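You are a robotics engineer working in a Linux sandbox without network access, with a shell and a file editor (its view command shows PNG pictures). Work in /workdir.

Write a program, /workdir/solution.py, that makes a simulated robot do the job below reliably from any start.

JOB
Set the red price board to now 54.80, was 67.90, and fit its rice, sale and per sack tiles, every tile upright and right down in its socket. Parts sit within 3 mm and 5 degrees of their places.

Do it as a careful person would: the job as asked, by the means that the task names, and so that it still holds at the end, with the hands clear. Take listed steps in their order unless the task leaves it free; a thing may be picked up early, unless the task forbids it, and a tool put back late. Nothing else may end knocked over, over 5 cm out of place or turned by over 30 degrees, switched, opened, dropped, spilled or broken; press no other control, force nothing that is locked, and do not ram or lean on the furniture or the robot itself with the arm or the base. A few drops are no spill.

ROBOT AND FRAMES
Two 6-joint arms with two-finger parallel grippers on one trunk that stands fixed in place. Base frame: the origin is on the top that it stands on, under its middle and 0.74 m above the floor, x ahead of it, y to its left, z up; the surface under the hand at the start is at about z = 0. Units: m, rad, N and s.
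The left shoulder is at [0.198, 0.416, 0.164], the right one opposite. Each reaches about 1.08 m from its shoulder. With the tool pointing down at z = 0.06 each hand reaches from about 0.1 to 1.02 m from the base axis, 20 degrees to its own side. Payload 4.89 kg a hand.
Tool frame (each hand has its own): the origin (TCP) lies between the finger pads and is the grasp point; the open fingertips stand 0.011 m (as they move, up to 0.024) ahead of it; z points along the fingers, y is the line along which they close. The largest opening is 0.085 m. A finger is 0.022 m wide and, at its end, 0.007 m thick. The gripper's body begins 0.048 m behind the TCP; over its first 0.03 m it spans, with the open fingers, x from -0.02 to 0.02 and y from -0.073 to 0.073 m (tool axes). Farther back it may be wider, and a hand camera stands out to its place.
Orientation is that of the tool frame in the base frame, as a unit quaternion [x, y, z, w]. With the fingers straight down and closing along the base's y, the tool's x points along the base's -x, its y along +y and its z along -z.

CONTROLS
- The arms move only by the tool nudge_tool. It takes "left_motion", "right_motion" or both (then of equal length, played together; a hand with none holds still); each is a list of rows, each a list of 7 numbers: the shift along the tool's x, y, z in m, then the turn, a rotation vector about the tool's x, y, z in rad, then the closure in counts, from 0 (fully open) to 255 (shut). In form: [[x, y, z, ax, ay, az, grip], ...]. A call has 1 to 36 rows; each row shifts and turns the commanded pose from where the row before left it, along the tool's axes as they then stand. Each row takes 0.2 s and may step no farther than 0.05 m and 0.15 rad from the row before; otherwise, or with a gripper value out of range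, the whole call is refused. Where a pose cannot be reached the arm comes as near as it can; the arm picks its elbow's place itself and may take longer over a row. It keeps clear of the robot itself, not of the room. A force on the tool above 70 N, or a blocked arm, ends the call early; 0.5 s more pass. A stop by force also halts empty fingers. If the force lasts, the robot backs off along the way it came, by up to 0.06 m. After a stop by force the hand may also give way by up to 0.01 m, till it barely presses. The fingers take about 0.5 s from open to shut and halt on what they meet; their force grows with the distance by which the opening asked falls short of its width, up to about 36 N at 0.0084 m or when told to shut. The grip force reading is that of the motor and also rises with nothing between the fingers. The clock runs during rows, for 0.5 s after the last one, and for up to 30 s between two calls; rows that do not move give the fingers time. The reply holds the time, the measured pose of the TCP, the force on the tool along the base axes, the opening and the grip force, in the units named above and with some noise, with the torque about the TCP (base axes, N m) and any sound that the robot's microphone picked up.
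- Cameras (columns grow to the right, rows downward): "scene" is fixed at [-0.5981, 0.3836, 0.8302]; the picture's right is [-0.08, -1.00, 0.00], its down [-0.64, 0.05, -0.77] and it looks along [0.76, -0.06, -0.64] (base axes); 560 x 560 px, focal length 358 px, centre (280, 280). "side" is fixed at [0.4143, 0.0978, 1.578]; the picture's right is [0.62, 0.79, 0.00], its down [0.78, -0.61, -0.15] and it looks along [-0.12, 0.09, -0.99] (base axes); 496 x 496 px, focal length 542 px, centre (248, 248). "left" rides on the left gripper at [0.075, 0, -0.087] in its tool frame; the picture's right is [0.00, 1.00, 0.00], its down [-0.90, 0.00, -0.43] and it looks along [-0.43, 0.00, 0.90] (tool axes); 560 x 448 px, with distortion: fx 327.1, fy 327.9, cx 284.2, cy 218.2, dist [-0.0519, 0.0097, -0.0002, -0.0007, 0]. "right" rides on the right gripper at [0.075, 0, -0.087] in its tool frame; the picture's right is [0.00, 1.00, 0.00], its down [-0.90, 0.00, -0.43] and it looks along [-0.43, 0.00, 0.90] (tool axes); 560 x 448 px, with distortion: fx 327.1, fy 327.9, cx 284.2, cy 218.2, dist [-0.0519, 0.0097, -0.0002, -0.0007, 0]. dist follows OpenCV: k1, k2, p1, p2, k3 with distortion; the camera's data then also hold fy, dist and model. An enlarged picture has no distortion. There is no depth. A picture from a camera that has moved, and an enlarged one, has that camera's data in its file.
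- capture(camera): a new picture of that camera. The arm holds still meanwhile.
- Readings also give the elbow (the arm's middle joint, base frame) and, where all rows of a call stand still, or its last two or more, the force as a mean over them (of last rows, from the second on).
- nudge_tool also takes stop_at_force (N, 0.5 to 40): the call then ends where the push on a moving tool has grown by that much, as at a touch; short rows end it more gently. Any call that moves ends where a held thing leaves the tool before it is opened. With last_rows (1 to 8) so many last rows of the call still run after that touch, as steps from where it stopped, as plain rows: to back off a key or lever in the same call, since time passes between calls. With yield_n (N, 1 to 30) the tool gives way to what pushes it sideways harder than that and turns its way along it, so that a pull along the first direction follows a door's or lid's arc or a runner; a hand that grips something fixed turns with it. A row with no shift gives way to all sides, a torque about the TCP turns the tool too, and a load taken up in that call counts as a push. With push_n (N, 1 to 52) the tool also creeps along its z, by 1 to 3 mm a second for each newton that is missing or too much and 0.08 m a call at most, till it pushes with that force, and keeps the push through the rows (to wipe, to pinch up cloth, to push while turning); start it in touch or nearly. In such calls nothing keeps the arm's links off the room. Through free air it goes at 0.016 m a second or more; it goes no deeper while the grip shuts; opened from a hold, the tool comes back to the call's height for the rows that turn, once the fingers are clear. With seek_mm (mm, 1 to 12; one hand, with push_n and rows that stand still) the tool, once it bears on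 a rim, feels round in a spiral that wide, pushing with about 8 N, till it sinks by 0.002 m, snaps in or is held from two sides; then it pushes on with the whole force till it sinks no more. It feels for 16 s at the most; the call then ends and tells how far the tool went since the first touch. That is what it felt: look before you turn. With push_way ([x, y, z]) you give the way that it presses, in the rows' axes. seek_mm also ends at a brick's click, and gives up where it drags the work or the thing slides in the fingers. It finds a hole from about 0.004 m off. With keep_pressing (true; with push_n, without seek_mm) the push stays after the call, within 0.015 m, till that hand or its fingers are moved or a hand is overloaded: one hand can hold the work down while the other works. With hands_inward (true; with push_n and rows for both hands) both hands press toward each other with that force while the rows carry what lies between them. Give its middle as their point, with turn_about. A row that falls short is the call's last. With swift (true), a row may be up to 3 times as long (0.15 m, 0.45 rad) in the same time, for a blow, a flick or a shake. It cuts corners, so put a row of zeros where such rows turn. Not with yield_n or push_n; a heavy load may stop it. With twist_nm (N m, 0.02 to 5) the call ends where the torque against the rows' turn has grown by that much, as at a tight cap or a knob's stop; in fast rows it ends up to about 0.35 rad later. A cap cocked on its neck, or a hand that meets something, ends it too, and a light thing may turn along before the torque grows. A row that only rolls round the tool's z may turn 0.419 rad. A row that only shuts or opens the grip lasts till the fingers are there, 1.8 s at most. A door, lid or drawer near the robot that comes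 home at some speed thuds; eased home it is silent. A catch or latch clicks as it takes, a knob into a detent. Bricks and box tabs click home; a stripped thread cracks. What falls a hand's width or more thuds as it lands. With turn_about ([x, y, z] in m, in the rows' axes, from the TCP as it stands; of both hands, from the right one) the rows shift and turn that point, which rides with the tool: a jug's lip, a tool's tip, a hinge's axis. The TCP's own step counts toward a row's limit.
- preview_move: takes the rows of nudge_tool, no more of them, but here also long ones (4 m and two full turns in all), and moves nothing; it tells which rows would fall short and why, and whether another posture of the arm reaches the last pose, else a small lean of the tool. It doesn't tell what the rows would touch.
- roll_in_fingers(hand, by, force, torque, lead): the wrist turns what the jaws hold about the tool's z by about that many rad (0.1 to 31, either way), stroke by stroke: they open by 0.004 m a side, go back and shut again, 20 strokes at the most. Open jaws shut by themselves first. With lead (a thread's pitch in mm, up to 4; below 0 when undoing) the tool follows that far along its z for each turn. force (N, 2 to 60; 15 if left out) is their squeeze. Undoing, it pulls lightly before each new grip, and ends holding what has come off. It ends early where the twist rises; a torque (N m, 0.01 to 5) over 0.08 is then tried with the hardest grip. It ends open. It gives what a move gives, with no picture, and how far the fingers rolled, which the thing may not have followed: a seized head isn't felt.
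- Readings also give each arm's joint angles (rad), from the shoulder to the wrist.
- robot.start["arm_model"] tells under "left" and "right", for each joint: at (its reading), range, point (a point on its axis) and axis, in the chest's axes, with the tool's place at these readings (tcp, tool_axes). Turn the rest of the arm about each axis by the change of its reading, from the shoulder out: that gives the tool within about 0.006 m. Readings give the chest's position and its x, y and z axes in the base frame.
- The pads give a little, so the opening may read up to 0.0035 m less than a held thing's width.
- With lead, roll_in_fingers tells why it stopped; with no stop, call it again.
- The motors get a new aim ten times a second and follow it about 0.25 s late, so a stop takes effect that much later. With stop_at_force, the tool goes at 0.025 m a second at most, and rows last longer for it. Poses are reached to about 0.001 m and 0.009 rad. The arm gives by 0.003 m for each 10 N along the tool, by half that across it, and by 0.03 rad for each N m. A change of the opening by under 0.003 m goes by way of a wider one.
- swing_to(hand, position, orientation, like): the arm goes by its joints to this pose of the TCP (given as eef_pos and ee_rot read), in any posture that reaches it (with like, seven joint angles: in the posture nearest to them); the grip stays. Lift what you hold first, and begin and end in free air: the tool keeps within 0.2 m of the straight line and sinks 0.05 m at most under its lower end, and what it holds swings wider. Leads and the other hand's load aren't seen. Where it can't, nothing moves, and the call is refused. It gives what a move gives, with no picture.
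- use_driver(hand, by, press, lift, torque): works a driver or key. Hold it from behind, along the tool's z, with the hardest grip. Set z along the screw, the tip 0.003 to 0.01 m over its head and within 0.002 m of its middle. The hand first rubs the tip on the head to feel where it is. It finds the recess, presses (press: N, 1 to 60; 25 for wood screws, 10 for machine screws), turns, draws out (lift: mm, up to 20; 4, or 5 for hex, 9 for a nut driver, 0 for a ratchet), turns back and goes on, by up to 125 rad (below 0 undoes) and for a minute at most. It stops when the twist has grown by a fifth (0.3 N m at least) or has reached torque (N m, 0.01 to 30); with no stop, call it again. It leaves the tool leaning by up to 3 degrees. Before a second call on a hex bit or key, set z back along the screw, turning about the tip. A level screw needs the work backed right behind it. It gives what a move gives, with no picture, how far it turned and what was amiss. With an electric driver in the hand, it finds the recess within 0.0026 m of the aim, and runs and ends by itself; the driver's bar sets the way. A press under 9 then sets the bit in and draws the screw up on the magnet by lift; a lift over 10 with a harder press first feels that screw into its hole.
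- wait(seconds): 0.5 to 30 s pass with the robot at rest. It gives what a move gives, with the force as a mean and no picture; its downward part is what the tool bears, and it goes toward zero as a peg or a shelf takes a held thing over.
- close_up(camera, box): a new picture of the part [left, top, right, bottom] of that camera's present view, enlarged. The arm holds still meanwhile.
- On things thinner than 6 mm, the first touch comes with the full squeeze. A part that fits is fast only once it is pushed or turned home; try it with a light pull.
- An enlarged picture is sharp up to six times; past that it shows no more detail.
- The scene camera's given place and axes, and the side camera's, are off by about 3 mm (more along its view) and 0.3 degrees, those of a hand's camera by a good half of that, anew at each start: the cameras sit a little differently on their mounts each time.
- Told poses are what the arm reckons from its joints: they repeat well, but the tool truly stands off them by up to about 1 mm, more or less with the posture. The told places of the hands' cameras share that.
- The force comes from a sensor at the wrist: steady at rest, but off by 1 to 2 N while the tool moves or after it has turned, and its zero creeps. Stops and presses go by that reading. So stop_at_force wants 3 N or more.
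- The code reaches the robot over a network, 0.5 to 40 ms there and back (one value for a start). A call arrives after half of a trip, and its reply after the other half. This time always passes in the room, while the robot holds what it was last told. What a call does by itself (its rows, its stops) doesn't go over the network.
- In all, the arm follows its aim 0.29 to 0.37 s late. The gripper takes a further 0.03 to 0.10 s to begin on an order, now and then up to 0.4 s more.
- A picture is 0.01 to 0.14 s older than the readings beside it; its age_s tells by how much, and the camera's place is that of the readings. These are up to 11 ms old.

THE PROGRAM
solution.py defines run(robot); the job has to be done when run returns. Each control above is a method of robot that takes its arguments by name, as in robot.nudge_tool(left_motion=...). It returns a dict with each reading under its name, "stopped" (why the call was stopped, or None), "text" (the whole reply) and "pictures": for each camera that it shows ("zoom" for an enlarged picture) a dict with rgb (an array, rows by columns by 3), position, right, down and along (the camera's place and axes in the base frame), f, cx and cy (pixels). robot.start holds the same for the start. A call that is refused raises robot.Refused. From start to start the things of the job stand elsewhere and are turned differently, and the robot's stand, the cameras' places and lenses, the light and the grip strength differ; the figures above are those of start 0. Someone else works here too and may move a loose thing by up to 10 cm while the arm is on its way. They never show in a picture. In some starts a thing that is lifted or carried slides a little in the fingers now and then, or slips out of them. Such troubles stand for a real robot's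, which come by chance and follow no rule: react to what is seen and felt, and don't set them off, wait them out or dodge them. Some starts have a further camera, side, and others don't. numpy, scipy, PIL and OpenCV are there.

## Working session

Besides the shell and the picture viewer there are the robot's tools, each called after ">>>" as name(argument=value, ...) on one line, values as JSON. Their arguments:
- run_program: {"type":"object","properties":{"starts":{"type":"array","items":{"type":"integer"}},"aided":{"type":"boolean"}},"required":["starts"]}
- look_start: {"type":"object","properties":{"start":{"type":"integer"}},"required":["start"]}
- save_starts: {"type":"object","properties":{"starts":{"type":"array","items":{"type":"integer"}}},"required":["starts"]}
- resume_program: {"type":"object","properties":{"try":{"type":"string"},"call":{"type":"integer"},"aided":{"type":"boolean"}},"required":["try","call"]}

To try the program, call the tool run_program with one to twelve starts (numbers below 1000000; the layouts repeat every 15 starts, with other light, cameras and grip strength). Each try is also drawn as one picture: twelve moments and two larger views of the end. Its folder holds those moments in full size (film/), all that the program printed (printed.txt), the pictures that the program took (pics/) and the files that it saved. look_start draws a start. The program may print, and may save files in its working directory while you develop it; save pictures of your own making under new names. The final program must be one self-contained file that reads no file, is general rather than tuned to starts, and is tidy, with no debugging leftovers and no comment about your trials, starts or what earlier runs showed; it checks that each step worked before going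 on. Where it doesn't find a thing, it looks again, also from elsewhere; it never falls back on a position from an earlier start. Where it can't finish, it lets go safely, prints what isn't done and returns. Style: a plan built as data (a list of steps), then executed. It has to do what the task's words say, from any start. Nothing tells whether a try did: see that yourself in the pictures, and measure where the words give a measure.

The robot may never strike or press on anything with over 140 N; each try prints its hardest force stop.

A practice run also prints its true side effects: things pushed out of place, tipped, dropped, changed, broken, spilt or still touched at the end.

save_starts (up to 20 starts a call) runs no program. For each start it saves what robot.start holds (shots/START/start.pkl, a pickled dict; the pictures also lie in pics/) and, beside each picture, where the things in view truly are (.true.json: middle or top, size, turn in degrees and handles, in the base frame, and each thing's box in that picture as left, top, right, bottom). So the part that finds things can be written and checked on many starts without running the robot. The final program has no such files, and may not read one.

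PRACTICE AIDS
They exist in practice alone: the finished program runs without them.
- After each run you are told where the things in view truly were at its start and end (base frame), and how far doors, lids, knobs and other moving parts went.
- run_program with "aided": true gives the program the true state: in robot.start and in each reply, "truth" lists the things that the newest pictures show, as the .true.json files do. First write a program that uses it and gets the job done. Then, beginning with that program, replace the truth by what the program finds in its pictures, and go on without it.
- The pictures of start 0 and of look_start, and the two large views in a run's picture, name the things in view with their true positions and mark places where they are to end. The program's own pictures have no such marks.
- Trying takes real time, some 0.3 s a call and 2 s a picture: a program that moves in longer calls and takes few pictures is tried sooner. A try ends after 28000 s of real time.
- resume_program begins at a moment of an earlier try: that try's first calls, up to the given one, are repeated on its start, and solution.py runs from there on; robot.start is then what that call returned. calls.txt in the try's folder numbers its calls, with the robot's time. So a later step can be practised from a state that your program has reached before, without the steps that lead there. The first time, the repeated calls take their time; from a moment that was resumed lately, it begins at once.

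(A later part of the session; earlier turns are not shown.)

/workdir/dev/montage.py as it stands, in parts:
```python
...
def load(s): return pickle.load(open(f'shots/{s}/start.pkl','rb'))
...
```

```bash
cd /workdir && cat src/3_vision.py
```

```text
# ---------------------------------------------------------------------------------------------------
# Seeing
# ---------------------------------------------------------------------------------------------------

class View:
    """A picture with its camera. `mount` is how the camera sits off the place that is told."""

    def __init__(self, picture, mount, balance):
        axes = np.column_stack([picture["right"], picture["down"], picture["along"]])
        self.told = frame(Rotation.from_matrix(axes).as_matrix(), picture["position"])
        self.pose = self.told @ mount
        self.focal = np.array([picture["f"], picture.get("fy", picture["f"])])
        self.centre = np.array([picture["cx"], picture["cy"]]) - 0.5
        self.radial = np.asarray(picture.get("dist", (0, 0)))[:2]
        self.rgb = np.float32(np.asarray(picture["rgb"]) * balance)

    def project(self, points):
        local = place(inv(self.pose), points)
        flat = np.clip(local[..., :2] / np.maximum(local[..., 2:], 1e-6), -2, 2)
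        square = dot(flat, flat)[..., None]
        return flat * (1 + square * (self.radial[0] + square * self.radial[1])) * self.focal + self.centre

    def sample(self, points, blur=0.0):
        """The colours at some points; NaN outside the picture."""
        image = cv2.GaussianBlur(self.rgb, (0, 0), blur) if blur > 0.3 else self.rgb
        pixels = np.float32(self.project(points))
        colours = cv2.remap(image, pixels.reshape(len(pixels), -1, 2), None, cv2.INTER_LINEAR,
                            borderValue=(np.nan,) * 3)
        return colours.reshape(*pixels.shape[:-1], 3)

    def pixel_size(self, point):
        return norm(point - self.pose[:3, 3]) / self.focal[0]

    def flattened(self, plane, shape, cell):
        """The plane round a pose as seen from straight above, in (rows, columns) square cells."""
        rows, columns = np.indices(shape)
        points = place(plane, cell_points(rows, columns, shape, cell))
        return self.sample(points, blur=min(4.0, 0.4 * cell / self.pixel_size(plane[:3, 3])))

    def span(self, plane, limit=0.55):
        """Lower and upper corner of the part of a plane that the picture shows, in its frame."""
        camera = inv(plane) @ self.pose
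        height, width = self.rgb.shape[:2]
        rays = (lattice((0, width), (0, height), (1,)) - [*self.centre, 0]) / [*self.focal, 1]
        rays = rays @ camera[:3, :3].T
        away = np.clip(rays[:, :2] * camera[2, 3] / np.maximum(-rays[:, 2:], 1e-3), -limit, limit)
        return camera[:2, 3] + away.min(axis=0), camera[:2, 3] + away.max(axis=0)


def cell_points(rows, columns, shape, cell):
    x, y = (columns - (shape[1] - 1) / 2) * cell, ((shape[0] - 1) / 2 - rows) * cell
    return np.stack([x, y, 0 * x], axis=-1)


def hue_of(rgb):
    logs = np.log(np.asarray(rgb, np.float32) + 6)
    return logs - logs.mean(axis=-1, keepdims=True)


def colour_names(rgb):
    """The palette's name for each colour, with 'dark' for grey things and '' for what isn't seen."""
    hues, swatches = hue_of(np.nan_to_num(rgb)), hue_of([colour for _, colour in PALETTE])
    nearest = np.argmin(dot(swatches, swatches) - 2 * hues @ swatches.T, axis=-1)
    names = np.array([name for name, _ in PALETTE])[nearest]
    names[(names == "white") & (rgb[..., 1] < 62) | (rgb.max(axis=-1) < 22)] = "dark"
    names[np.isnan(rgb[..., 1])] = ""
    return names


@lru_cache(maxsize=None)
def face_picture(tile, cell):
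    """A tile's print as bright (above 0) or dark (below 0) marks, and a mask of its face."""
    fine = 0.1
    width, height = (round(side / MM / fine) for side in tile.kind.size)
    ink, face = np.zeros((height, width), np.float32), np.ones((height, width), np.float32)
    if tile.mark in LETTERING:
        pitch, drawing = LETTERING[tile.mark]
        dots = np.float32([[".+#".index(sign) / 2 for sign in line] for line in drawing.split()])
        dots = cv2.resize(dots, None, fx=pitch / fine, fy=pitch / fine)
        top, left = (height - dots.shape[0]) // 2, (width - dots.shape[1]) // 2
        ink[top:top + dots.shape[0], left:left + dots.shape[1]] = dots
    else:
        def pixels(points):
            return np.int32((np.array(points) * [MM, -MM] / LARGE.size + 0.5) * [width, height])
        thickness = round(STROKE_WIDTH * MM / LARGE.size[0] * width)
        cv2.polylines(ink, [pixels(stroke) for stroke in STROKES[tile.mark]], False, -1, thickness)
        cv2.fillPoly(ink, [pixels(UNDERLINE)], -1)
    if tile.kind.is_round:
        face = cv2.circle(0 * face, (width // 2, height // 2), width // 2, 1, -1)
    size = tuple(round(side / cell) for side in tile.kind.size)
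    return tuple(cv2.resize(image, size, interpolation=cv2.INTER_AREA) for image in (ink, face))


@lru_cache(maxsize=None)
def print_bank(kind):
    """Angles, normalised prints (mark, angle, cell), masks (angle, cell) and the side of a patch."""
    side = 2 * int((kind.size[0] if kind.is_round else np.hypot(*kind.size)) / kind.grain / 2) + 1
    angles = np.arange(0, 360, 4 if kind == LONG else 6)

    def turned(image, angle):
        middle = (np.array(image.shape[::-1]) - 1) / 2
        warp = cv2.getRotationMatrix2D(tuple(middle), float(angle), 1)
        warp[:, 2] += side // 2 - middle
        return cv2.GaussianBlur(cv2.warpAffine(image, warp, (side, side)), (0, 0), 1.2,
                                borderType=cv2.BORDER_CONSTANT).ravel()

    faces = [face_picture(Tile(kind, mark), kind.grain) for mark in kind.marks]
    masks = np.float32([turned(faces[0][1], angle) > 0.93 for angle in angles])
    prints = np.float32([[turned(ink, angle) for angle in angles] for ink, _ in faces])
    prints = (prints - (dot(prints, masks) / masks.sum(axis=1))[..., None]) * masks
    return angles * DEG, prints / norm(prints, axis=-1, keepdims=True), masks, side


@dataclass
class Sighting:
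    tile: Tile
    pose: np.ndarray
    match: float


def print_candidates(view, kind, plane, low, high, least=0.55):
    """Places in a part of a plane that look like faces of this kind, each with its best readings."""
    angles, prints, masks, side = print_bank(kind)
    plane = plane @ shift(*(low + high) / 2)
    shape = tuple(np.maximum(np.int32((high - low)[::-1] / (2 * kind.grain)), 1))
    own = np.float32(colour_names(view.flattened(plane, shape, 2 * kind.grain)) == kind.colour)
    blobs, _ = ndimage.label(ndimage.uniform_filter(own, int(0.45 * min(kind.size) / kind.grain)) > 0.3)
    found = []
    for number, box in enumerate(ndimage.find_objects(blobs), 1):
        rows, columns = np.nonzero(blobs[box] == number)
        if len(rows) > 6000:
            continue
        middle = [(part.start + part.stop - 1) / 2 for part in box]
        local = plane @ shift(*cell_points(*np.array(middle), shape, 2 * kind.grain))
        extent = tuple(2 * (part.stop - part.start - 1) + side for part in box)
        grey = cv2.GaussianBlur(np.nan_to_num(view.flattened(local, extent, kind.grain)[..., 1]), (0, 0), 1)
        patches = np.lib.stride_tricks.sliding_window_view(grey, (side, side))[2 * rows, 2 * columns]
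        patches = patches.reshape(len(rows), -1)
        spread = patches ** 2 @ masks.T - (patches @ masks.T) ** 2 / masks.sum(axis=1)
        scores = (patches @ prints.reshape(-1, side * side).T).reshape(len(rows), -1, len(angles))
        scores /= np.sqrt(np.maximum(spread, 0) + 4 * masks.sum(axis=1))[:, None]
        points = cell_points(2 * rows + side // 2, 2 * columns + side // 2, extent, kind.grain)
        best = scores.max(axis=(1, 2))
        while best.max() > least:
            near = (norm(points - points[best.argmax()], axis=1) < 0.8 * min(kind.size)) & (best > 0)
            rivals, readings = scores[near], []
            while len(readings) < 3 and rivals.max() > best.max() - 0.2:
                at, mark, angle = np.unravel_index(rivals.argmax(), rivals.shape)
                pose = local @ shift(*points[near][at]) @ turn(z=angles[angle])
                readings.append(Sighting(Tile(kind, kind.marks[mark]), pose, rivals.max()))
                rivals[:, mark, np.abs(wrapped(angles - angles[angle])) < 30 * DEG] = -1
            found.append(readings)
            best[near] = -1
    return found


def aligned_print(view, tile, pose):
    """Slide and turn a tile's print in its plane until it lies best on the picture."""
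    cell, border = tile.kind.grain / 2, 12
    ink = face_picture(tile, cell)[0]
    rim = np.int32(np.array(ink.shape) * (0.27, 0.13)) if tile.kind.is_round else (3, 3)
    ink = ink[rim[0]:-rim[0], rim[1]:-rim[1]].copy()
    grey = view.flattened(pose, tuple(np.array(ink.shape) + 2 * border), cell)[..., 1]
    try:
        match, warp = cv2.findTransformECC(
            ink, np.nan_to_num(grey), np.float32([[1, 0, border], [0, 1, border]]), cv2.MOTION_EUCLIDEAN,
            (cv2.TERM_CRITERIA_COUNT | cv2.TERM_CRITERIA_EPS, 40, 1e-5), None, 5)
    except cv2.error:
        return Sighting(tile, pose, 0.0)
    middle = (np.array(ink.shape[::-1]) - 1) / 2
    right, down = (warp @ [*middle, 1] - middle - border) * cell
    return Sighting(tile, pose @ shift(right, -down) @ turn(z=np.arctan2(warp[0, 1], warp[0, 0])), match)


def read_tiles(view, kind, plane, reach=None, least=0.8):
    """The tiles of a kind whose faces lie in a plane, all over the picture or round its origin."""
    low, high = view.span(plane) if reach is None else (np.full(2, -reach), np.full(2, reach))
    best = [max((aligned_print(view, one.tile, one.pose) for one in readings), key=lambda one: one.match)
            for readings in print_candidates(view, kind, plane, low, high)]
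    return sorted((one for one in best if one.match >= least), key=lambda one: -one.match)


@dataclass
class Edges:
    """Edges found in a picture: rays in the camera's frame, with the model's points and normals."""
    rays: np.ndarray
    points: np.ndarray
    normals: np.ndarray

    def misses(self, camera):
        """How far each ray passes outside its edge, with the camera's pose in the model's frame."""
        rays = self.rays @ camera[:3, :3].T
        return dot(camera[:3, 3] - rays * camera[2, 3] / rays[:, 2:] - self.points, self.normals)


def find_edges(view, pose, points, normals, reach, signal):
    """Search along each normal for the first clear rise of `signal`, a function of the colours."""
    pixel = view.pixel_size(pose[:3, 3])
    step, margin = max(pixel / 3, reach / 25), 8
    across = np.arange(-int(reach / step) - margin, int(reach / step) + margin + 1) * step
    lines = points[:, None] + normals[:, None] * across[:, None]
    beside = np.cross(normals, [0, 0, 1])[:, None, None] * np.linspace(-MM, MM, 5)[:, None]
    colours = view.sample(place(pose, lines[:, :, None] + beside)).mean(axis=2)
    seen = np.isfinite(colours).all(axis=(1, 2))
    rise = ndimage.gaussian_filter1d(signal(np.nan_to_num(colours)), 2.5, axis=1, order=1)
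    before, here, after = (rise[:, margin + k:k - margin] for k in (-1, 0, 1))
    peaks = (here > before) & (here >= after) & (here > np.maximum(0.45 * here.max(axis=1), 0.4)[:, None])
    kept = np.nonzero(seen & peaks.any(axis=1))[0]
    at = kept, peaks[kept].argmax(axis=1)
    between = 0.5 * (after[at] - before[at]) / (2 * here[at] - before[at] - after[at])
    hits = points[kept] + normals[kept] * (across[at[1] + margin] + between * step)[:, None]
    return Edges(place(inv(view.pose) @ pose, hits), points[kept], normals[kept])


def robust_fit(misses, guess, doubt, tolerance):
    """The numbers that bring most `misses` within the tolerance; each is 0 give or take its doubt."""
    scaled = guess / doubt
    for _ in range(5):
        now = misses(scaled * doubt)
        slopes = np.column_stack([(misses((scaled + nudge) * doubt) - now) / 1e-3
                                  for nudge in 1e-3 * np.eye(len(doubt))])
        weighted = slopes.T / (tolerance ** 2 + now ** 2) / 4
        scaled = scaled - np.linalg.solve(weighted @ slopes + np.eye(len(doubt)), weighted @ now + scaled)
    return scaled * doubt


def fit_tile(view, tile, pose, doubt):
    """A tile's pose from the outline of its face, and the share of that outline that was found."""
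    points, normals = outline(tile.kind.size, tile.kind.is_round)
    change = np.zeros(6)
    for reach in (3.0 * MM, 1.6 * MM, 0.8 * MM):
        now = pose @ moved_by(change)
        inside = view.sample(place(now, points - 1.5 * MM * normals), blur=1.0)
        inside = inside[colour_names(inside) == tile.kind.colour]
        if len(inside) < 10:
            return pose, 0.0
        body = np.median(inside, axis=0)
        edges = find_edges(view, now, points, normals, reach, lambda rgb: norm(rgb - body, axis=-1))

        def misses(step):
            return edges.misses(inv(pose @ moved_by(step)) @ view.pose)

        change = robust_fit(misses, change, doubt, reach / 6)
    fitted = pose @ moved_by(change)
    if tile.kind.is_round:
        fitted = fitted @ turn(z=step_between(fitted, aligned_print(view, tile, fitted).pose)[5])
    return fitted, np.sum(np.abs(misses(change)) < 0.35 * MM) / len(points)


def socket_outline(tile):
    points, normals = outline(np.array(tile.kind.size) + 2 * SOCKET_PLAY, tile.kind.is_round)
    return points + np.array([*SOCKETS[tile], 0]) * MM, normals


def board_edges(view, board, empty, reach):
    """The rims of the empty sockets and the border of the board; the normals point onto its face."""
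    border, outward = outline(BOARD_SIZE, spacing=4 * MM)
    points, normals = (np.vstack(part) for part in zip((border, -outward), *map(socket_outline, empty)))
    is_border = (np.arange(len(points)) < len(border))[:, None]

    def signal(rgb):
        is_red = (rgb[..., 0] > 1.25 * rgb[..., 1]) & (rgb[..., 2] + 6 > 0.7 * rgb[..., 1])
        in_sight = is_red[:, -1:] & (is_border | (is_red.mean(axis=1, keepdims=True) > 0.9))
        return in_sight * np.where(is_border, rgb[..., 0] - rgb[..., 1], rgb[..., 0])

    return find_edges(view, board, points, normals, reach, signal)


def fit_socket(view, board, empty, tile):
    """The board's pose as one picture shows it, and the share of a socket's rim that was found."""
    doubt = np.array([3 * MM, 3 * MM, 0.6 * MM, 0.15 * DEG, 0.15 * DEG, 1 * DEG])
    level = board @ turn(x=-BOARD_SLOPE)
    change = np.zeros(6)

    def board_after(step):
        return level @ moved_by(step) @ turn(x=BOARD_SLOPE)

    for reach in (4 * MM, 2 * MM, 1 * MM):
        edges = board_edges(view, board_after(change), empty, reach)

        def misses(step):
            return edges.misses(inv(board_after(step)) @ view.pose)

        change = robust_fit(misses, change, doubt, reach / 6)
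    rim = box_distance(edges.points[:, :2] - np.array(SOCKETS[tile]) * MM, tile.kind.size) < 2 * MM
    found = np.sum(rim & (np.abs(misses(change)) < 0.4 * MM))
    return board_after(change), found / len(socket_outline(tile)[0])


def spot_board(views):
    """Rough place (x, y, yaw) of the board from the red in some pictures, or None."""
    plane, shape, cell = shift(0.3, 0.4, BOARD_HEIGHT), (240, 200), 6 * MM
    names = np.array([colour_names(view.flattened(plane, shape, cell)) for view in views])
    share = (names == "red").sum(axis=0) / (np.isin(names, ("red", "table")).sum(axis=0) + 0.5)
    is_table = np.float32((names == "table").any(axis=0))
    likeness = ndimage.uniform_filter(share, 40) * ndimage.uniform_filter(is_table, 80)
    if likeness.max() < 0.1:
        return None
    x, y, _ = place(plane, cell_points(*np.unravel_index(likeness.argmax(), shape), shape, cell))
    border, outward = outline(BOARD_SIZE, spacing=25 * MM)
    probes = np.vstack([border + outward * away * MM for away in (-20, -8, -3, 3, 8, 20)])
    signs = np.repeat([1, 1, 1, -1, -1, -1], len(border))
    votes = [np.float32(part == "red") - np.float32(part == "table")
             for part in (colour_names(view.rgb) for view in views)]
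    best = np.array([x, y, 0])
    for step, yaws in ((12 * MM, np.arange(0, 360, 8)), (4 * MM, np.arange(-9, 10, 3)),
                       (1.5 * MM, np.arange(-3, 4))):
        trials = best + lattice(np.arange(-3, 4) * step, np.arange(-3, 4) * step, yaws * DEG)
        points = np.array([place(board_at(*trial), probes) for trial in trials])
        score = sum(cv2.remap(vote, np.float32(view.project(points)), None, cv2.INTER_LINEAR) @ signs
                    for view, vote in zip(views, votes))
        best = trials[score.argmax()]
    return best


def fit_board_and_mount(views, rough, empty):
    """The board's pose and the camera's mount that suit pictures from several sides, and how well."""
    doubt = np.array([20 * MM, 20 * MM, 5 * DEG, 2 * MM, 2 * MM, 3 * MM, 0.3 * DEG, 0.3 * DEG, 0.3 * DEG])
    values = np.zeros(9)

    def poses(numbers):
        return board_at(*(rough + numbers[:3])), moved_by(numbers[3:])

    for reach in np.array([9, 7, 4, 2.5, 1.5]) * MM:
        board, mount = poses(values)
        for view in views:
            view.pose = view.told @ mount
        found = [board_edges(view, board, empty, reach) for view in views]

        def misses(numbers):
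            board, mount = poses(numbers)
            return np.concatenate([edges.misses(inv(board) @ view.told @ mount)
                                   for view, edges in zip(views, found)])

        values = robust_fit(misses, values, doubt, reach / 4)
    expected = len(outline(BOARD_SIZE, spacing=4 * MM)[0]) + sum(len(socket_outline(t)[0]) for t in empty)
    return *poses(values), np.sum(np.abs(misses(values)) < 0.8 * MM) / (expected * len(views))
```

```bash
cd /workdir && cat dev/kin.py dev/explib.py dev/tv1.py; cat dev/fitcol2.py
```

```text
import numpy as np
from scipy.spatial.transform import Rotation as Rot
LO=np.array([-2.96706,-1.65806,0.03491,-1.15192,-2.96706,-3.05433]);HI=np.array([2.96706,1.95477,2.86234,4.76475,2.96706,3.05433])
A2,A3,D4,D5,D6=0.425,0.392,0.134,0.1,0.242
BASE=np.array([0.06,-0.42,0.164]); MIR=np.diag([1,-1,1.])
def fk(hand,q,links=False):
    q1,q2,q3,q4,q5,q6=q
    h=np.array([np.cos(q1),np.sin(q1),0]);l=np.array([-np.sin(q1),np.cos(q1),0]);z=np.array([0,0,1.])
    e=BASE+A2*(np.sin(q2)*h+np.cos(q2)*z); w1=e+A3*(np.sin(q2+q3)*h+np.cos(q2+q3)*z)
    ph=q2+q3-q4; d=np.cos(ph)*h-np.sin(ph)*z; u=np.cross(d,l)
    w2=w1+D4*l; w3=w2+D5*d
    tz=np.cos(q5)*l-np.sin(q5)*u
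    x0=-d; y0=np.cross(tz,x0)
    tx=np.cos(q6)*x0+np.sin(q6)*y0
    R=np.column_stack([tx,np.cross(tz,tx),tz]);p=w3+D6*tz
    P=np.array([BASE,BASE+0.138*l,e+0.138*l,e+0.007*l,w1+0.007*l,w2,w3,p])
    if hand=='left': R=MIR@R@MIR;p=MIR@p;P=P@MIR
    return (p,R,P) if links else (p,R)
def wrap(a): return (a+np.pi)%(2*np.pi)-np.pi
def ik(hand,p,R):
    if hand=='left': R=MIR@R@MIR;p=MIR@p
    tz=R[:,2];w3=p-D6*tz-BASE;r=np.hypot(*w3[:2]);out=[];z=np.array([0,0,1.])
    if r<D4: return out
    for q1 in (np.arctan2(w3[1],w3[0])-np.arcsin(D4/r),np.arctan2(w3[1],w3[0])-np.pi+np.arcsin(D4/r)):
        q1=wrap(q1);h=np.array([np.cos(q1),np.sin(q1),0]);l=np.array([-np.sin(q1),np.cos(q1),0])
        for s in (1,-1):
            q5=s*np.arccos(np.clip(tz@l,-1,1))
            if abs(np.sin(q5))<1e-6: continue
            u=(np.cos(q5)*l-tz)/np.sin(q5);d=np.cross(l,u);ph=np.arctan2(-d[2],d@h)
            q6=np.arctan2(R[:,0]@np.cross(tz,-d),-R[:,0]@d)
            w=w3-D5*d;a,b=w@h,w[2];c=(a*a+b*b-A2*A2-A3*A3)/(2*A2*A3)
            if abs(c)>1: continue
            q3=np.arccos(c);q2=wrap(np.arctan2(a,b)-np.arctan2(A3*np.sin(q3),A2+A3*c))
            q4=(q2+q3-ph-LO[3])%(2*np.pi)+LO[3]
            q=np.array([q1,q2,q3,q4,q5,q6])
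            if np.all(q>=LO)&np.all(q<=HI): out.append(q)
    return out
def seven(q): return [float(v) for v in (q[0],q[1],0,*q[2:])]
def six(q): return np.array([q[0],q[1],*q[3:]])
import numpy as np, cv2, pickle, os, time
from scipy.spatial.transform import Rotation as Rot
def down(yaw, tilt=0.0):
    """tool x points along heading yaw"""
    x=np.array([np.cos(yaw),np.sin(yaw),0]); z=np.array([0,0,-1.0])
    return np.column_stack([x,np.cross(z,x),z])
class X:
    def __init__(s,robot):
        s.r=robot; s.last=robot.start; s.grip={'left':0,'right':0}; s.n=0
    def pose(s,h):
        return np.array(s.last[h+'_eef_pos']),Rot.from_quat(s.last[h+'_ee_rot']).as_matrix()
    def rows(s,h,p,R,step=0.045,turn=0.14,frm=None):
        p0,R0=frm or s.pose(h); p=np.array(p)
        rv=Rot.from_matrix(R0.T@R).as_rotvec()
        n=int(max(1,np.ceil(np.linalg.norm(p-p0)/step),np.ceil(np.linalg.norm(rv)/turn)))
        out=[];Rc=R0
        for i in range(n):
            out.append([*map(float,Rc.T@(p-p0)/n),*map(float,rv/n),s.grip[h]]); Rc=Rc@Rot.from_rotvec(rv/n).as_matrix()
        return out
    def nudge(s,h,rows,**k):
        s.last=s.r.nudge_tool(**{h+'_motion':rows},**k); return s.last
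    def move(s,h,p,R=None,step=0.045,**k):
        if R is None: R=s.pose(h)[1]
        rows=s.rows(h,p,R,step)
        for i in range(0,len(rows),36): s.nudge(h,rows[i:i+36],**k)
        p1,R1=s.pose(h)
        print('move',h,np.round(p,4),'err mm',np.round((p1-p)*1e3,2),'rot',np.round(Rot.from_matrix(R1@R.T).as_rotvec(),4),s.last['stopped'],'t',s.last['time'],'q',s.last[h+'_joint angles'])
        return s.last
    def save(s,name,rep):
        pickle.dump(rep,open(name+'.pkl','wb'))
import sys;sys.path.insert(0,'/workdir/dev')
from kin import *
def swing(x,h,q):
    p,R=fk(h,q)
    try:
        x.last=x.r.swing_to(hand=h,position=p.tolist(),orientation=Rot.from_matrix(R).as_quat().tolist(),like=seven(q)); print('swing',h,np.round(q,2),x.last[h+'_joint angles'],x.last['time'],x.last['stopped'])
    except x.r.Refused as e: print('refused',h,np.round(q,2),e)
def ry(a): return Rot.from_rotvec([0,np.radians(a),0]).as_matrix()
CAM=np.array([0.075,0,-0.087])
def look_pose(pt,yaw,pitch,dist,off=15):
    R=down(yaw)@ry(pitch); d=np.array([-np.sin(np.radians(off)),0,np.cos(np.radians(off))])
    return np.array(pt)-R@(CAM+dist*d),R
def zoom(x,h,pt,rad):
    p,R=x.pose(h);c=p+R@CAM;D=R.T@(np.array(pt)-c);z=D@[-.4306,0,.9025];u=D[1]/z*327+284;v=D@[-.9025,0,-.4306]/z*327+218;r=rad/z*327
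    return x.r.close_up(camera=h,box=[float(max(0,u-r)),float(max(0,v-r)),float(min(560,u+r)),float(min(448,v+r))])
import pickle,time,glob
exec(''.join(open(f).read() for f in sorted(glob.glob('src/[123]_*.py'))))
np.set_printoptions(linewidth=200,suppress=True,precision=2)
I=np.eye(4);one=np.ones(3)
V=[View(r['pictures']['zoom'],I,one) for r in pickle.load(open('runs/005_start11/board.pkl','rb'))]
t=time.time();rough=spot_board(V[:6]);print(rough*[1e3,1e3,1/DEG],time.time()-t)
t=time.time();B,M,q=fit_board_and_mount([V[i] for i in (0,3,7,9)],rough,list(SOCKETS));print(B[:3,3]*1e3,step_between(I,M)*1e3,q,time.time()-t)
for i,k in ((8,4),(9,6),(10,10),(11,9),(12,1),(13,8)):
    V[i].pose=V[i].told@M;t=time.time();b,q=fit_socket(V[i],B,list(SOCKETS),list(SOCKETS)[k]);b2,q2=fit_socket(V[i],B,[list(SOCKETS)[k]],list(SOCKETS)[k])
    print(step_between(B,b)*1e3,q,step_between(seat_of(list(SOCKETS)[k],b),seat_of(list(SOCKETS)[k],b2))*1e3,time.time()-t)
for n,(tr,r) in pickle.load(open('runs/005_start11/tiles.pkl','rb')).items():
    v=View(r['pictures']['zoom'],M,one);t=time.time()
    for k in KINDS:
        for s in read_tiles(v,k,shift(z=THICKNESS),least=.6):
            p,q=fit_tile(v,s.tile,s.pose,np.array([3*MM,3*MM,3*MM,5*DEG,5*DEG,3*DEG]))
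            print(n,s.tile,round(s.match,2),round(q,2),step_between(shift(*tr['centre'][:2],.016)@turn(z=tr['yaw']*DEG),p)*np.repeat([1e3,1/DEG],3),round(time.time()-t,2))
import sys;sys.path.insert(0,'dev')
from kin import *
import pickle
from scipy.optimize import least_squares
res=[r for r in pickle.load(open('runs/007_start2/res.pkl','rb')) if 'other arm' not in r[-1] and 'another' not in r[-1]]
data=[(r[3],'no clear' in r[-1],r[0]) for r in res]
for s in (10,3):
    for r in pickle.load(open(f'runs/004_start{s}/res.pkl','rb')):
        sol=[q for q in r[6] if q[4]>0]
        if r[0]=='left' and sol and 'another' not in r[-1]: data.append((sol[0],'no clear' in r[-1],'sock'))
F=[fk('left',q,True) for q,_,_ in data];bad=np.array([d[1] for d in data]);tag=np.array([d[2] for d in data])
p=np.array([f[0] for f in F]);R=np.array([f[1] for f in F]);S,S2,E2,E,W1,W2,W3,_=np.array([f[2] for f in F]).transpose(1,0,2)
l=(S2-S)/.138;up=(E2-S2)/.425;fo=(W1-E)/.392;d=(W3-W2)/.1;T=lambda *v:p+R@v;K=lambda *v:p*0+v
def segd(a,b,c,d):
    u=b-a;v=d-c;w=a-c;dot=lambda x,y:(x*y).sum(-1)
    A,B,C,D,E=dot(u,u)+1e-12,dot(u,v),dot(v,v)+1e-12,dot(u,w),dot(v,w)
    s=np.clip((B*E-C*D)/(A*C-B*B+1e-15),0,1);t=np.clip((B*s+E)/C,0,1);s=np.clip((B*t-D)/A,0,1)
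    return np.linalg.norm(w+s[:,None]*u-t[:,None]*v,axis=1)
P0=dict(foot=.075,base=.06,basez=.02,sh=.06,shl=.158,up=.05,el=.055,fo=.04,w1=.04,w1l=.02,w2=.04,w3=.04,w3l=.262,gb=.04,kn=.022,f=.018,t=.012,cam=.02,mf=.052,mfz=.03,bx0=.04,bz0=.07,bx1=-.06,bz1=.12,br=.025,mx0=0,mx1=-.12,mr=.02)
A=['foot','base','sh','up','el','mfoot','mbr','mast'];Bn=['w1','w2','w3','gb','kn','f1','f2','t1','t2','cam']
pairs=[(a,b) for a in A for b in Bn]+[('base','fo'),('mast','fo'),('mast','el'),('mast','up')]
def dist(x):
    g=dict(zip(P0,x))
    c=dict(foot=(S*[1,1,0],S*[1,1,0.1],g['foot']),base=(S-[0,0,.1],S+[0,0,g['basez']],g['base']),sh=(S+.038*l,S+g['shl']*l,g['sh']),up=(S2,S2+.4*up,g['up']),el=(E+.02*l,E+.15*l,g['el']),fo=(E,W1,g['fo']),
      w1=(W1-g['w1l']*l,W2,g['w1']),w2=(W2-.01*d,W2+.11*d,g['w2']),w3=(T(0,0,-g['w3l']),T(0,0,-.17),g['w3']),gb=(T(0,0,-.17),T(0,0,-.10),g['gb']),kn=(T(0,-.048,-.08),T(0,.048,-.08),g['kn']),
      f1=(T(0,.052,-.07),T(0,.04,-.025),g['f']),f2=(T(0,-.052,-.07),T(0,-.04,-.025),g['f']),t1=(T(0,.028,-.02),T(0,.028,.012),g['t']),t2=(T(0,-.028,-.02),T(0,-.028,.012),g['t']),cam=(T(.08,0,-.098),T(.081,0,-.1),g['cam']),
      mfoot=(K(0,0,0),K(0,0,g['mfz']),g['mf']),mbr=(K(g['bx0'],0,g['bz0']),K(g['bx1'],0,g['bz1']),g['br']),mast=(K(g['mx0'],0,.1),K(g['mx1'],0,.8),g['mr']))
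    return np.array([segd(*c[a][:2],*c[b][:2])-c[a][2]-c[b][2] for a,b in pairs])
x0=np.array(list(P0.values()))
def f(x):
    m=(dist(x).min(0)-0.02)*np.where(bad,-1,1)
    return np.r_[np.logaddexp(0,-m/0.002)*np.where(bad,1,0.5),(x-x0)/0.01]
x=least_squares(f,x0,loss='soft_l1').x
print({k:round(float(v),3) for k,v in zip(P0,x)});D=dist(x);m=D.min(0);am=D.argmin(0)
for t in set(tag): print(t,'bad',[(round(m[i]*1e3),*pairs[am[i]]) for i in np.argsort(-m) if bad[i] and tag[i]==t][:8],'\n   ok',[(round(m[i]*1e3),*pairs[am[i]]) for i in np.argsort(m) if ~bad[i] and tag[i]==t][:8])
```

```bash
cd /workdir && ls shots shots/0 shots/0/pics 2>/dev/null | head -60; cat shots/0/pics/*scene.true.json | head -c 3000; ls runs/005_start11 runs/005_start11/pics | head -80
```

```text
shots:
0
1
10
11
12
13
14
15
16
17
18
19
2
3
4
5
6
7
8
9

shots/0:
pics
start.pkl

shots/0/pics:
000_left.json
000_left.png
000_left.true.json
000_right.json
000_right.png
000_right.true.json
000_scene.json
000_scene.png
000_scene.true.json
000_side.json
000_side.png
000_side.true.json
{"time_s": 0.0, "things": [{"name": "large five tile", "centre": [0.397, 0.712, 0.009], "size": [0.04, 0.056, 0.019], "yaw": -98.0, "tilt": 0, "foot_top_z": [0.0, 0.019], "box": [158, 276, 175, 290]}, {"name": "large four tile", "centre": [0.4, 0.615, 0.009], "size": [0.04, 0.056, 0.019], "yaw": 9.0, "tilt": 0, "foot_top_z": [0.0, 0.019], "box": [186, 275, 203, 287]}, {"name": "large eight tile", "centre": [0.297, 0.664, 0.009], "size": [0.04, 0.056, 0.019], "yaw": 44.0, "tilt": 0, "foot_top_z": [0.0, 0.019], "box": [165, 293, 187, 310]}, {"name": "large zero tile", "centre": [0.338, 0.798, 0.009], "size": [0.04, 0.056, 0.019], "yaw": 150.0, "tilt": 0, "foot_top_z": [0.0, 0.019], "box": [127, 288, 148, 303]}, {"name": "small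 six tile", "centre": [0.352, 0.185, 0.009], "size": [0.028, 0.04, 0.018], "yaw": -113.0, "tilt": 0, "foot_top_z": [0.0, 0.018], "box": [311, 278, 322, 290]}, {"name": "small seven tile", "centre": [-0.018, 0.258, 0.009], "size": [0.028, 0.04, 0.018], "yaw": 171.0, "tilt": 0, "foot_top_z": [0.0, 0.018], "box": [303, 367, 318, 380]}, {"name": "small nine tile", "centre": [0.146, 0.009, 0.009], "size": [0.028, 0.04, 0.018], "yaw": 31.0, "tilt": 0, "foot_top_z": [0.0, 0.018], "box": [375, 318, 390, 331]}, {"name": "small zero tile", "centre": [0.117, 0.272, 0.009], "size": [0.028, 0.04, 0.018], "yaw": -42.0, "tilt": 0, "foot_top_z": [0.0, 0.018], "box": [291, 329, 307, 344]}, {"name": "rice name tile", "centre": [0.511, 0.589, 0.008], "size": [0.14, 0.034, 0.016], "yaw": 65.0, "tilt": 0, "foot_top_z": [0.0, 0.016], "box": [186, 254, 223, 269]}, {"name": "per sack tile", "centre": [0.453, 0.086, 0.008], "size": [0.032, 0.028, 0.016], "yaw": 172.0, "tilt": 0, "foot_top_z": [0.0, 0.016], "box": [335, 261, 343, 270]}, {"name": "round sale tile", "centre": [0.471, 0.213, 0.008], "size": [0.042, 0.042, 0.016], "yaw": 65.0, "tilt": 0, "foot_top_z": [0.0, 0.016], "box": [299, 259, 310, 269]}, {"name": "large three tile", "centre": [0.21, 0.78, 0.009], "size": [0.04, 0.056, 0.019], "yaw": -100.0, "tilt": 0, "foot_top_z": [0.0, 0.019], "box": [123, 314, 144, 331]}, {"name": "long tongue", "centre": [0.37, -0.045, 0.006], "size": [0.052, 0.012, 0.181], "yaw": -90.0, "tilt": 90, "foot_top_z": [0.0, 0.012], "box": [367, 262, 391, 297]}, {"name": "large six tile", "centre": [0.21, 0.695, 0.009], "size": [0.04, 0.056, 0.019], "yaw": -102.0, "tilt": 0, "foot_top_z": [0.0, 0.019], "box": [152, 313, 171, 330]}, {"name": "short tongue", "centre": [0.365, -0.13, 0.006], "size": [0.044, 0.012,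 0.131], "yaw": -90.0, "tilt": 90, "foot_top_z": [0.0, 0.012], "box": [393, 266, 412, 292]}, {"name": "small two tile", "centre": [0.275, 0.055, 0.009], "size": [0.028, 0.04, 0.018], "yaw": -65.0, "tilt": 0, "foot_top_z": [0.0, 0.018], "box": [351, 291, 365, 304]}]}runs/005_start11:
board.pkl
calls.txt
film
film.png
pics
printed.txt
solution.py
tiles.pkl

runs/005_start11/pics:
000_left.json
000_left.png
000_right.json
000_right.png
000_scene.json
000_scene.png
000_side.json
000_side.png
004_zoom.json
004_zoom.png
006_zoom.json
006_zoom.png
008_zoom.json
008_zoom.png
010_zoom.json
010_zoom.png
013_zoom.json
013_zoom.png
015_zoom.json
015_zoom.png
018_zoom.json
018_zoom.png
020_zoom.json
020_zoom.png
022_zoom.json
022_zoom.png
025_zoom.json
025_zoom.png
027_zoom.json
027_zoom.png
029_zoom.json
029_zoom.png
031_zoom.json
031_zoom.png
034_zoom.json
034_zoom.png
036_zoom.json
036_zoom.png
040_zoom.json
040_zoom.png
043_zoom.json
043_zoom.png
047_zoom.json
047_zoom.png
050_zoom.json
050_zoom.png
054_zoom.json
054_zoom.png
057_zoom.json
057_zoom.png
061_zoom.json
061_zoom.png
065_zoom.json
065_zoom.png
068_zoom.json
068_zoom.png
072_zoom.json
072_zoom.png
075_zoom.json
075_zoom.png
079_zoom.json
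079_zoom.png
082_zoom.json
082_zoom.png
085_zoom.json
085_zoom.png
092_zoom.json
092_zoom.png
098_zoom.json
```

View /workdir/start0/pics/000_scene.png

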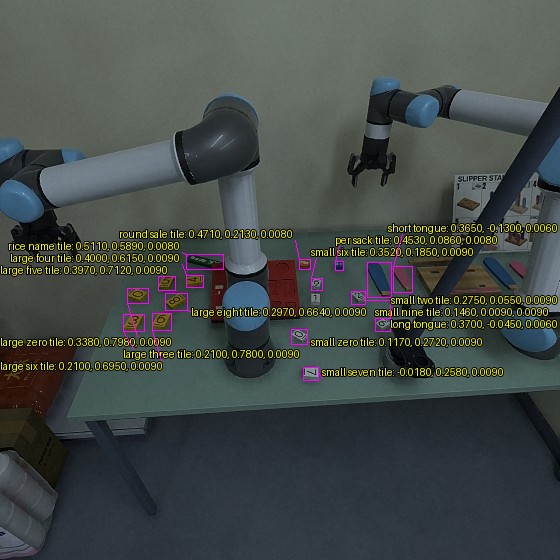

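View /workdir/start0/pics/000_side.png

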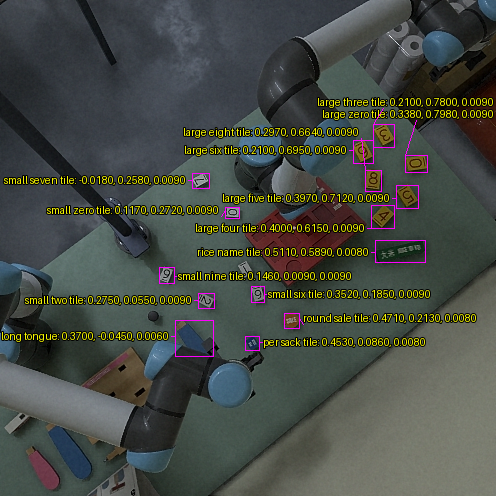

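```bash
cd /workdir && cat > dev/layouts.py <<'EOF'
import json,glob,pickle
L={}
for s in range(20):
    d=L.setdefault(s%15,{})
    for f in glob.glob(f'shots/{s}/pics/*.true.json'):
        for t in json.load(open(f))['things']:
            if t['name'] in d and d[t['name']]['centre']!=t['centre']: print('diff',s,t['name'],t['centre'],d[t['name']]['centre'])
            d[t['name']]=t
pickle.dump(L,open('dev/layouts.pkl','wb'))
names=sorted({n for d in L.values() for n in d});print(names)
for k,d in L.items(): print(k,[n for n in names if n not in d])
for s in range(20):
    st=pickle.load(open(f'shots/{s}/start.pkl','rb'));print(s,st['chest position'],st['left_eef_pos'],st['left_ee_rot'],st['left_joint angles'],st['right_eef_pos'],list(st['pictures']))
print(st['arm_model']['left'])
print([(k,v) for k,v in st['pictures']['left'].items() if k!='rgb'])
EOF
python dev/layouts.py
```

```text
['clamp knob', 'large eight tile', 'large five tile', 'large four tile', 'large six tile', 'large three tile', 'large zero tile', 'long tongue', 'per sack tile', 'price board', 'rice name tile', 'round sale tile', 'short tongue', 'small nine tile', 'small one tile', 'small seven tile', 'small six tile', 'small two tile', 'small zero tile', 'stand post']
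0 ['price board', 'small one tile', 'stand post']
1 ['price board', 'stand post']
2 ['clamp knob', 'price board', 'small one tile', 'stand post']
3 ['price board', 'small one tile', 'stand post']
4 ['clamp knob', 'price board', 'small one tile']
5 ['large six tile', 'price board', 'small one tile', 'stand post']
6 ['clamp knob', 'large six tile', 'price board', 'stand post']
7 ['clamp knob', 'price board', 'small one tile', 'stand post']
8 ['clamp knob', 'price board', 'short tongue', 'stand post']
9 ['clamp knob', 'large six tile', 'price board', 'small one tile']
10 ['clamp knob', 'large six tile', 'large three tile', 'stand post']
11 ['large six tile', 'large three tile', 'small one tile', 'stand post']
12 ['large six tile', 'price board', 'small one tile', 'stand post']
13 ['large six tile', 'price board', 'small one tile', 'stand post']
14 ['price board', 'small one tile', 'small two tile', 'stand post']
0 [0.0, -0.0001, 0.1641] [0.2079, 0.9142, 0.2695] [0.0, 1.0, 0.0, 0.0] [-1.543, 0.033, 0.0, 1.737, 1.77, 1.571, -1.543] [0.4743, 0.0158, 0.325] ['scene', 'right', 'left', 'side']
1 [-0.0, -0.0001, 0.1641] [0.3508, 0.8894, 0.3191] [0.0, 1.0, -0.001, -0.001] [-1.26, 0.106, 0.0, 1.529, 1.634, 1.573, -1.262] [0.386, 0.0444, 0.2998] ['scene', 'right', 'left', 'side']
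2 [-0.0001, 0.0002, 0.1641] [0.3501, 0.8959, 0.2638] [0.0, 1.0, 0.0, 0.0] [-1.265, 0.134, 0.0, 1.639, 1.775, 1.571, -1.265] [0.4674, 0.0833, 0.3193] ['scene', 'right', 'left', 'side']
3 [-0.0, -0.0001, 0.1639] [0.3512, 0.8894, 0.2907] [0.001, 1.0, -0.001, 0.0] [-1.262, 0.112, 0.0, 1.595, 1.705, 1.571, -1.262] [0.4693, 0.0697, 0.2735] ['scene', 'right', 'left', 'side']
4 [0.0002, 0.0001, 0.164] [0.351, 0.8895, 0.3432] [0.0, 1.0, 0.0, 0.0] [-1.262, 0.103, 0.0, 1.471, 1.574, 1.571, -1.262] [0.4732, 0.0291, 0.3074] ['scene', 'right', 'left', 'side']
5 [-0.0, -0.0, 0.1639] [0.3507, 0.8877, 0.3592] [0.0, 1.0, 0.0, 0.001] [-1.26, 0.099, 0.0, 1.435, 1.534, 1.569, -1.26] [0.3859, 0.0465, 0.3087] ['scene', 'right', 'left', 'side']
6 [-0.0001, -0.0001, 0.1642] [0.3495, 0.8996, 0.2899] [0.0, 1.0, 0.0, 0.0] [-1.269, 0.131, 0.0, 1.576, 1.707, 1.571, -1.269] [0.4716, 0.053, 0.2666] ['scene', 'right', 'left', 'side']
7 [0.0, -0.0001, 0.1639] [0.208, 0.9166, 0.2796] [0.0, 1.0, 0.0, 0.0] [-1.543, 0.033, 0.0, 1.71, 1.744, 1.571, -1.545] [0.4654, 0.093, 0.3426] ['scene', 'right', 'left', 'side']
8 [0.0001, 0.0001, 0.1639] [0.2074, 0.9208, 0.3032] [0.0, 1.0, 0.0, 0.0] [-1.545, 0.035, 0.0, 1.646, 1.682, 1.571, -1.545] [0.3846, 0.0539, 0.3629] ['scene', 'right', 'left', 'side']
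9 [-0.0, -0.0001, 0.1641] [0.3505, 0.8939, 0.3542] [0.0, 1.0, 0.0, 0.0] [-1.265, 0.112, 0.0, 1.433, 1.545, 1.571, -1.265] [0.473, 0.0388, 0.2917] ['scene', 'right', 'left', 'side']
10 [-0.0, -0.0001, 0.1641] [0.3472, 0.4879, 0.3362] [0.0, 1.0, 0.001, 0.001] [-0.703, -0.562, 0.0, 1.993, 1.435, 1.571, -0.703] [0.3847, 0.0536, 0.3496] ['scene', 'right', 'left', 'side']
11 [0.0, 0.0002, 0.164] [0.3944, 0.4766, 0.2915] [0.0, 1.0, 0.0, 0.0] [-0.574, -0.438, 0.0, 2.047, 1.609, 1.571, -0.574] [0.4745, 0.0053, 0.2842] ['scene', 'right', 'left', 'side']
12 [-0.0002, 0.0002, 0.1641] [0.2063, 0.9272, 0.3579] [0.0, 1.0, 0.0, 0.0] [-1.546, 0.045, 0.0, 1.497, 1.541, 1.571, -1.546] [0.3867, 0.0356, 0.3362] ['scene', 'right', 'left', 'side']
13 [-0.0001, 0.0001, 0.164] [0.2071, 0.9247, 0.3228] [0.001, 1.0, -0.001, 0.0] [-1.545, 0.04, 0.0, 1.59, 1.63, 1.571, -1.546] [0.3887, 0.0006, 0.3459] ['scene', 'right', 'left', 'side']
14 [0.0, 0.0001, 0.1641] [0.2062, 0.9275, 0.3466] [0.0, 1.0, 0.0, 0.0] [-1.546, 0.044, 0.0, 1.527, 1.571, 1.571, -1.546] [0.3861, 0.0424, 0.3711] ['scene', 'right', 'left', 'side']
15 [0.0, -0.0, 0.1641] [0.2066, 0.9225, 0.3292] [-0.002, 1.0, 0.0, 0.0] [-1.546, 0.033, 0.0, 1.581, 1.614, 1.571, -1.543] [0.4745, 0.0078, 0.2981] ['scene', 'right', 'left', 'side']
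16 [0.0001, -0.0, 0.1641] [0.3506, 0.8915, 0.2932] [0.0, 1.0, 0.0, 0.0] [-1.264, 0.115, 0.0, 1.587, 1.702, 1.571, -1.264] [0.4744, 0.0212, 0.2947] ['scene', 'right', 'left', 'side']
17 [-0.0, 0.0001, 0.1639] [0.3507, 0.887, 0.3281] [0.0, 1.0, 0.0, 0.0] [-1.26, 0.098, 0.0, 1.517, 1.614, 1.571, -1.26] [0.3854, 0.0516, 0.3712] ['scene', 'right', 'left', 'side']
18 [0.0001, -0.0001, 0.1642] [0.3501, 0.8976, 0.3629] [0.0, 1.0, 0.0, 0.0] [-1.267, 0.12, 0.0, 1.401, 1.522, 1.571, -1.267] [0.4667, 0.0867, 0.2656] ['scene', 'right', 'left', 'side']
19 [-0.0001, -0.0, 0.1641] [0.3492, 0.9011, 0.3327] [-0.003, 1.0, -0.001, -0.001] [-1.271, 0.127, 0.0, 1.471, 1.597, 1.573, -1.265] [0.4721, 0.0444, 0.2741] ['scene', 'right', 'left', 'side']
{'at': [-1.2699, 0.12671, 0.0, 1.47149, 1.5961, 1.57272, -1.26501], 'range': [[-2.96706, 2.96706], [-1.65806, 1.95477], [0.0, 0.0], [0.03491, 2.86234], [-1.15192, 4.76475], [-2.96706, 2.96706], [-3.05433, 3.05433]], 'point': [[0.06, 0.42, 0.0], [0.1918, 0.3791, 0.0], [0.1918, 0.3791, 0.0], [0.0826, 0.4693, 0.4216], [0.1988, 0.8435, 0.4108], [0.3201, 0.8058, 0.4108], [0.3495, 0.9012, 0.3106]], 'axis': [[0.0, 0.0, -1.0], [-0.9551, 0.2964, 0.0], [0.0, 0.0, 0.0], [-0.9551, 0.2964, 0.0], [0.9551, -0.2964, 0.0], [0.2964, 0.9551, -0.0021], [0.0025, 0.0015, 1.0]], 'slides': [False, False, False, False, False, False, False], 'tcp': [0.3491, 0.901, 0.1686], 'tool_axes': [[-1.0, -0.0048, 0.0025], [-0.0048, 1.0, -0.0014], [-0.0025, -0.0015, -1.0]]}
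[('position', array([0.2743, 0.8998, 0.42  ])), ('right', array([-0.005 ,  1.    ,  0.0012])), ('down', array([0.9042, 0.0041, 0.4271])), ('along', array([ 0.4271,  0.0033, -0.9042])), ('f', 327.1), ('cx', 284.2), ('cy', 218.2), ('fy', 327.9), ('dist', array([-0.0519,  0.0097, -0.0002, -0.0007,  0.    ])), ('model', 'radial'), ('age_s', 0.035)]
```

```bash
cd /workdir && cat dev/mont.py; cat dev/e3.py | head -80; ls runs/006_start11/pics; cat runs/006_start11/printed.txt | cut -c1-400 | head -60
```

```text
import sys,cv2,numpy as np
# usage: mont.py out cols width files...
out,cols,w=sys.argv[1],int(sys.argv[2]),int(sys.argv[3])
ims=[cv2.imread(f) for f in sys.argv[4:]]
ims=[cv2.resize(x,(w,int(w*x.shape[0]/x.shape[1])),interpolation=cv2.INTER_CUBIC if w>x.shape[1] else cv2.INTER_AREA) for x in ims]
h=max(x.shape[0] for x in ims)
ims=[cv2.copyMakeBorder(x,0,h-x.shape[0],0,0,0) for x in ims]
while len(ims)%cols: ims.append(ims[0]*0)
cv2.imwrite(out,np.vstack([np.hstack(ims[i:i+cols]) for i in range(0,len(ims),cols)]))
def run(robot):
    x=X(robot)
    T={t['name']:t for t in robot.start['truth'] if 'tile' in t['name']}
    for n,c,y in (('large three tile',[.21,.78,0],-100),('large six tile',[.21,.695,0],-102),('small one tile',[.275,.2,0],-98),('small two tile',[.275,.055,0],-65)): T[n]=dict(name=n,centre=c,yaw=y)
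    x.move('right',[0.4,-0.45,0.3],down(np.pi))
    out={}
    for n,t in sorted(T.items(),key=lambda kv:-np.arctan2(kv[1]['centre'][1]-.42,kv[1]['centre'][0]-.06)):
        c=np.array([*t['centre'][:2],0.016]);hd=np.arctan2(c[1]-.42,c[0]-.06)
        near=np.hypot(c[1]-.42,c[0]-.06)<0.3
        p,R=look_pose(c,hd+np.pi+(0.8 if near else 0),15,0.24)
        x.move('left',p,R); r=zoom(x,'left',c,0.085 if 'rice' in n else 0.04);out[n]=(t,r)
    x.save('tiles',out)
    V=[]
    for c,yaw,pitch,dist in (([.29,.4,.058],180,15,.36),([.30,.4,.058],180,0,.33),([.29,.4,.058],240,15,.33),([.29,.4,.058],300,0,.33),([.29,.4,.058],350,0,.3),([.29,.4,.058],270,0,.33),([.29,.4,.058],180,30,.33),([.29,.4,.058],120,15,.33),
        ([.25,.47,.045],180,25,.2),([.25,.4,.045],180,25,.2),([.25,.33,.045],180,25,.2),([.33,.33,.07],180,15,.2),([.33,.4,.07],180,15,.2),([.33,.47,.07],180,15,.2)):
        p,R=look_pose(c,np.radians(yaw),pitch,dist);x.move('left',p,R);x.last=robot.wait(seconds=0.5)
        V.append(zoom(x,'left',c,0.17 if dist>.25 else 0.07))
    x.save('board',V)
    # side view of tiles
    x.move('left',[0.5,0.4,0.2],down(np.pi))
    for n in ('round sale tile','large four tile'):
        c=np.array([*T[n]['centre'][:2],0.008]);p,R=look_pose(c,np.radians(100 if 'sale' in n else 270),-45,0.2,25)
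        x.move('left',[0.5,0.4,0.2],down(np.pi));x.move('left',p+[0,0,0.1],R);x.move('left',p,R);zoom(x,'left',c,0.035);x.move('left',p+[0,0,0.1],R)
    x.move('left',[0.5,0.4,0.2],down(np.pi))
    x.move('left',[0.5,0.42,0.04],down(np.pi))
    for g in (0,40,80,110,130,150,170,200,255):
        x.grip['left']=g;x.move('left',[0.5,0.42,0.03],down(np.pi));x.nudge('left',[[0]*6+[g]]*3)
        r=x.nudge('left',[[0,0,0.0007,0,0,0,g]]*36,stop_at_force=4);print('TOUCH',g,r['left_finger_gap'],r['left_eef_pos'],r['left_contact_force'],r['stopped'])
        r=x.last=robot.wait(seconds=0.5);print('TOUCH   ',r['left_eef_pos'],r['left_contact_force'],r['left_gripper_force'])
        x.move('left',[0.5,0.42,0.03],down(np.pi))
    x.move('left',[0.45,0.45,0.15],down(np.pi)@ry(30))
    def show(tag):
        p,R=x.pose('left');print('FINE',tag,((p-[0.45,0.45,0.15])*1e3).round(1),(Rot.from_matrix(R@(down(np.pi)@ry(30)).T).as_rotvec()*1e3).round(0),x.last['left_joint angles'],x.last['time'])
    for i in range(3): x.last=robot.wait(seconds=0.5);show('wait')
    for i in range(2): x.nudge('left',[[0]*6+[255]]);show('zero')
    for s in (1,1,1,1,1,-1,-1,-1,-1,-1): x.nudge('left',[[0,s*0.0003,0,0,0,0,255]]);show(s)
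    for i in range(4): x.move('left',[0.45,0.45,0.15],down(np.pi)@ry(30));show('corr')
000_left.json
000_left.png
000_right.json
000_right.png
000_scene.json
000_scene.png
000_side.json
000_side.png
```

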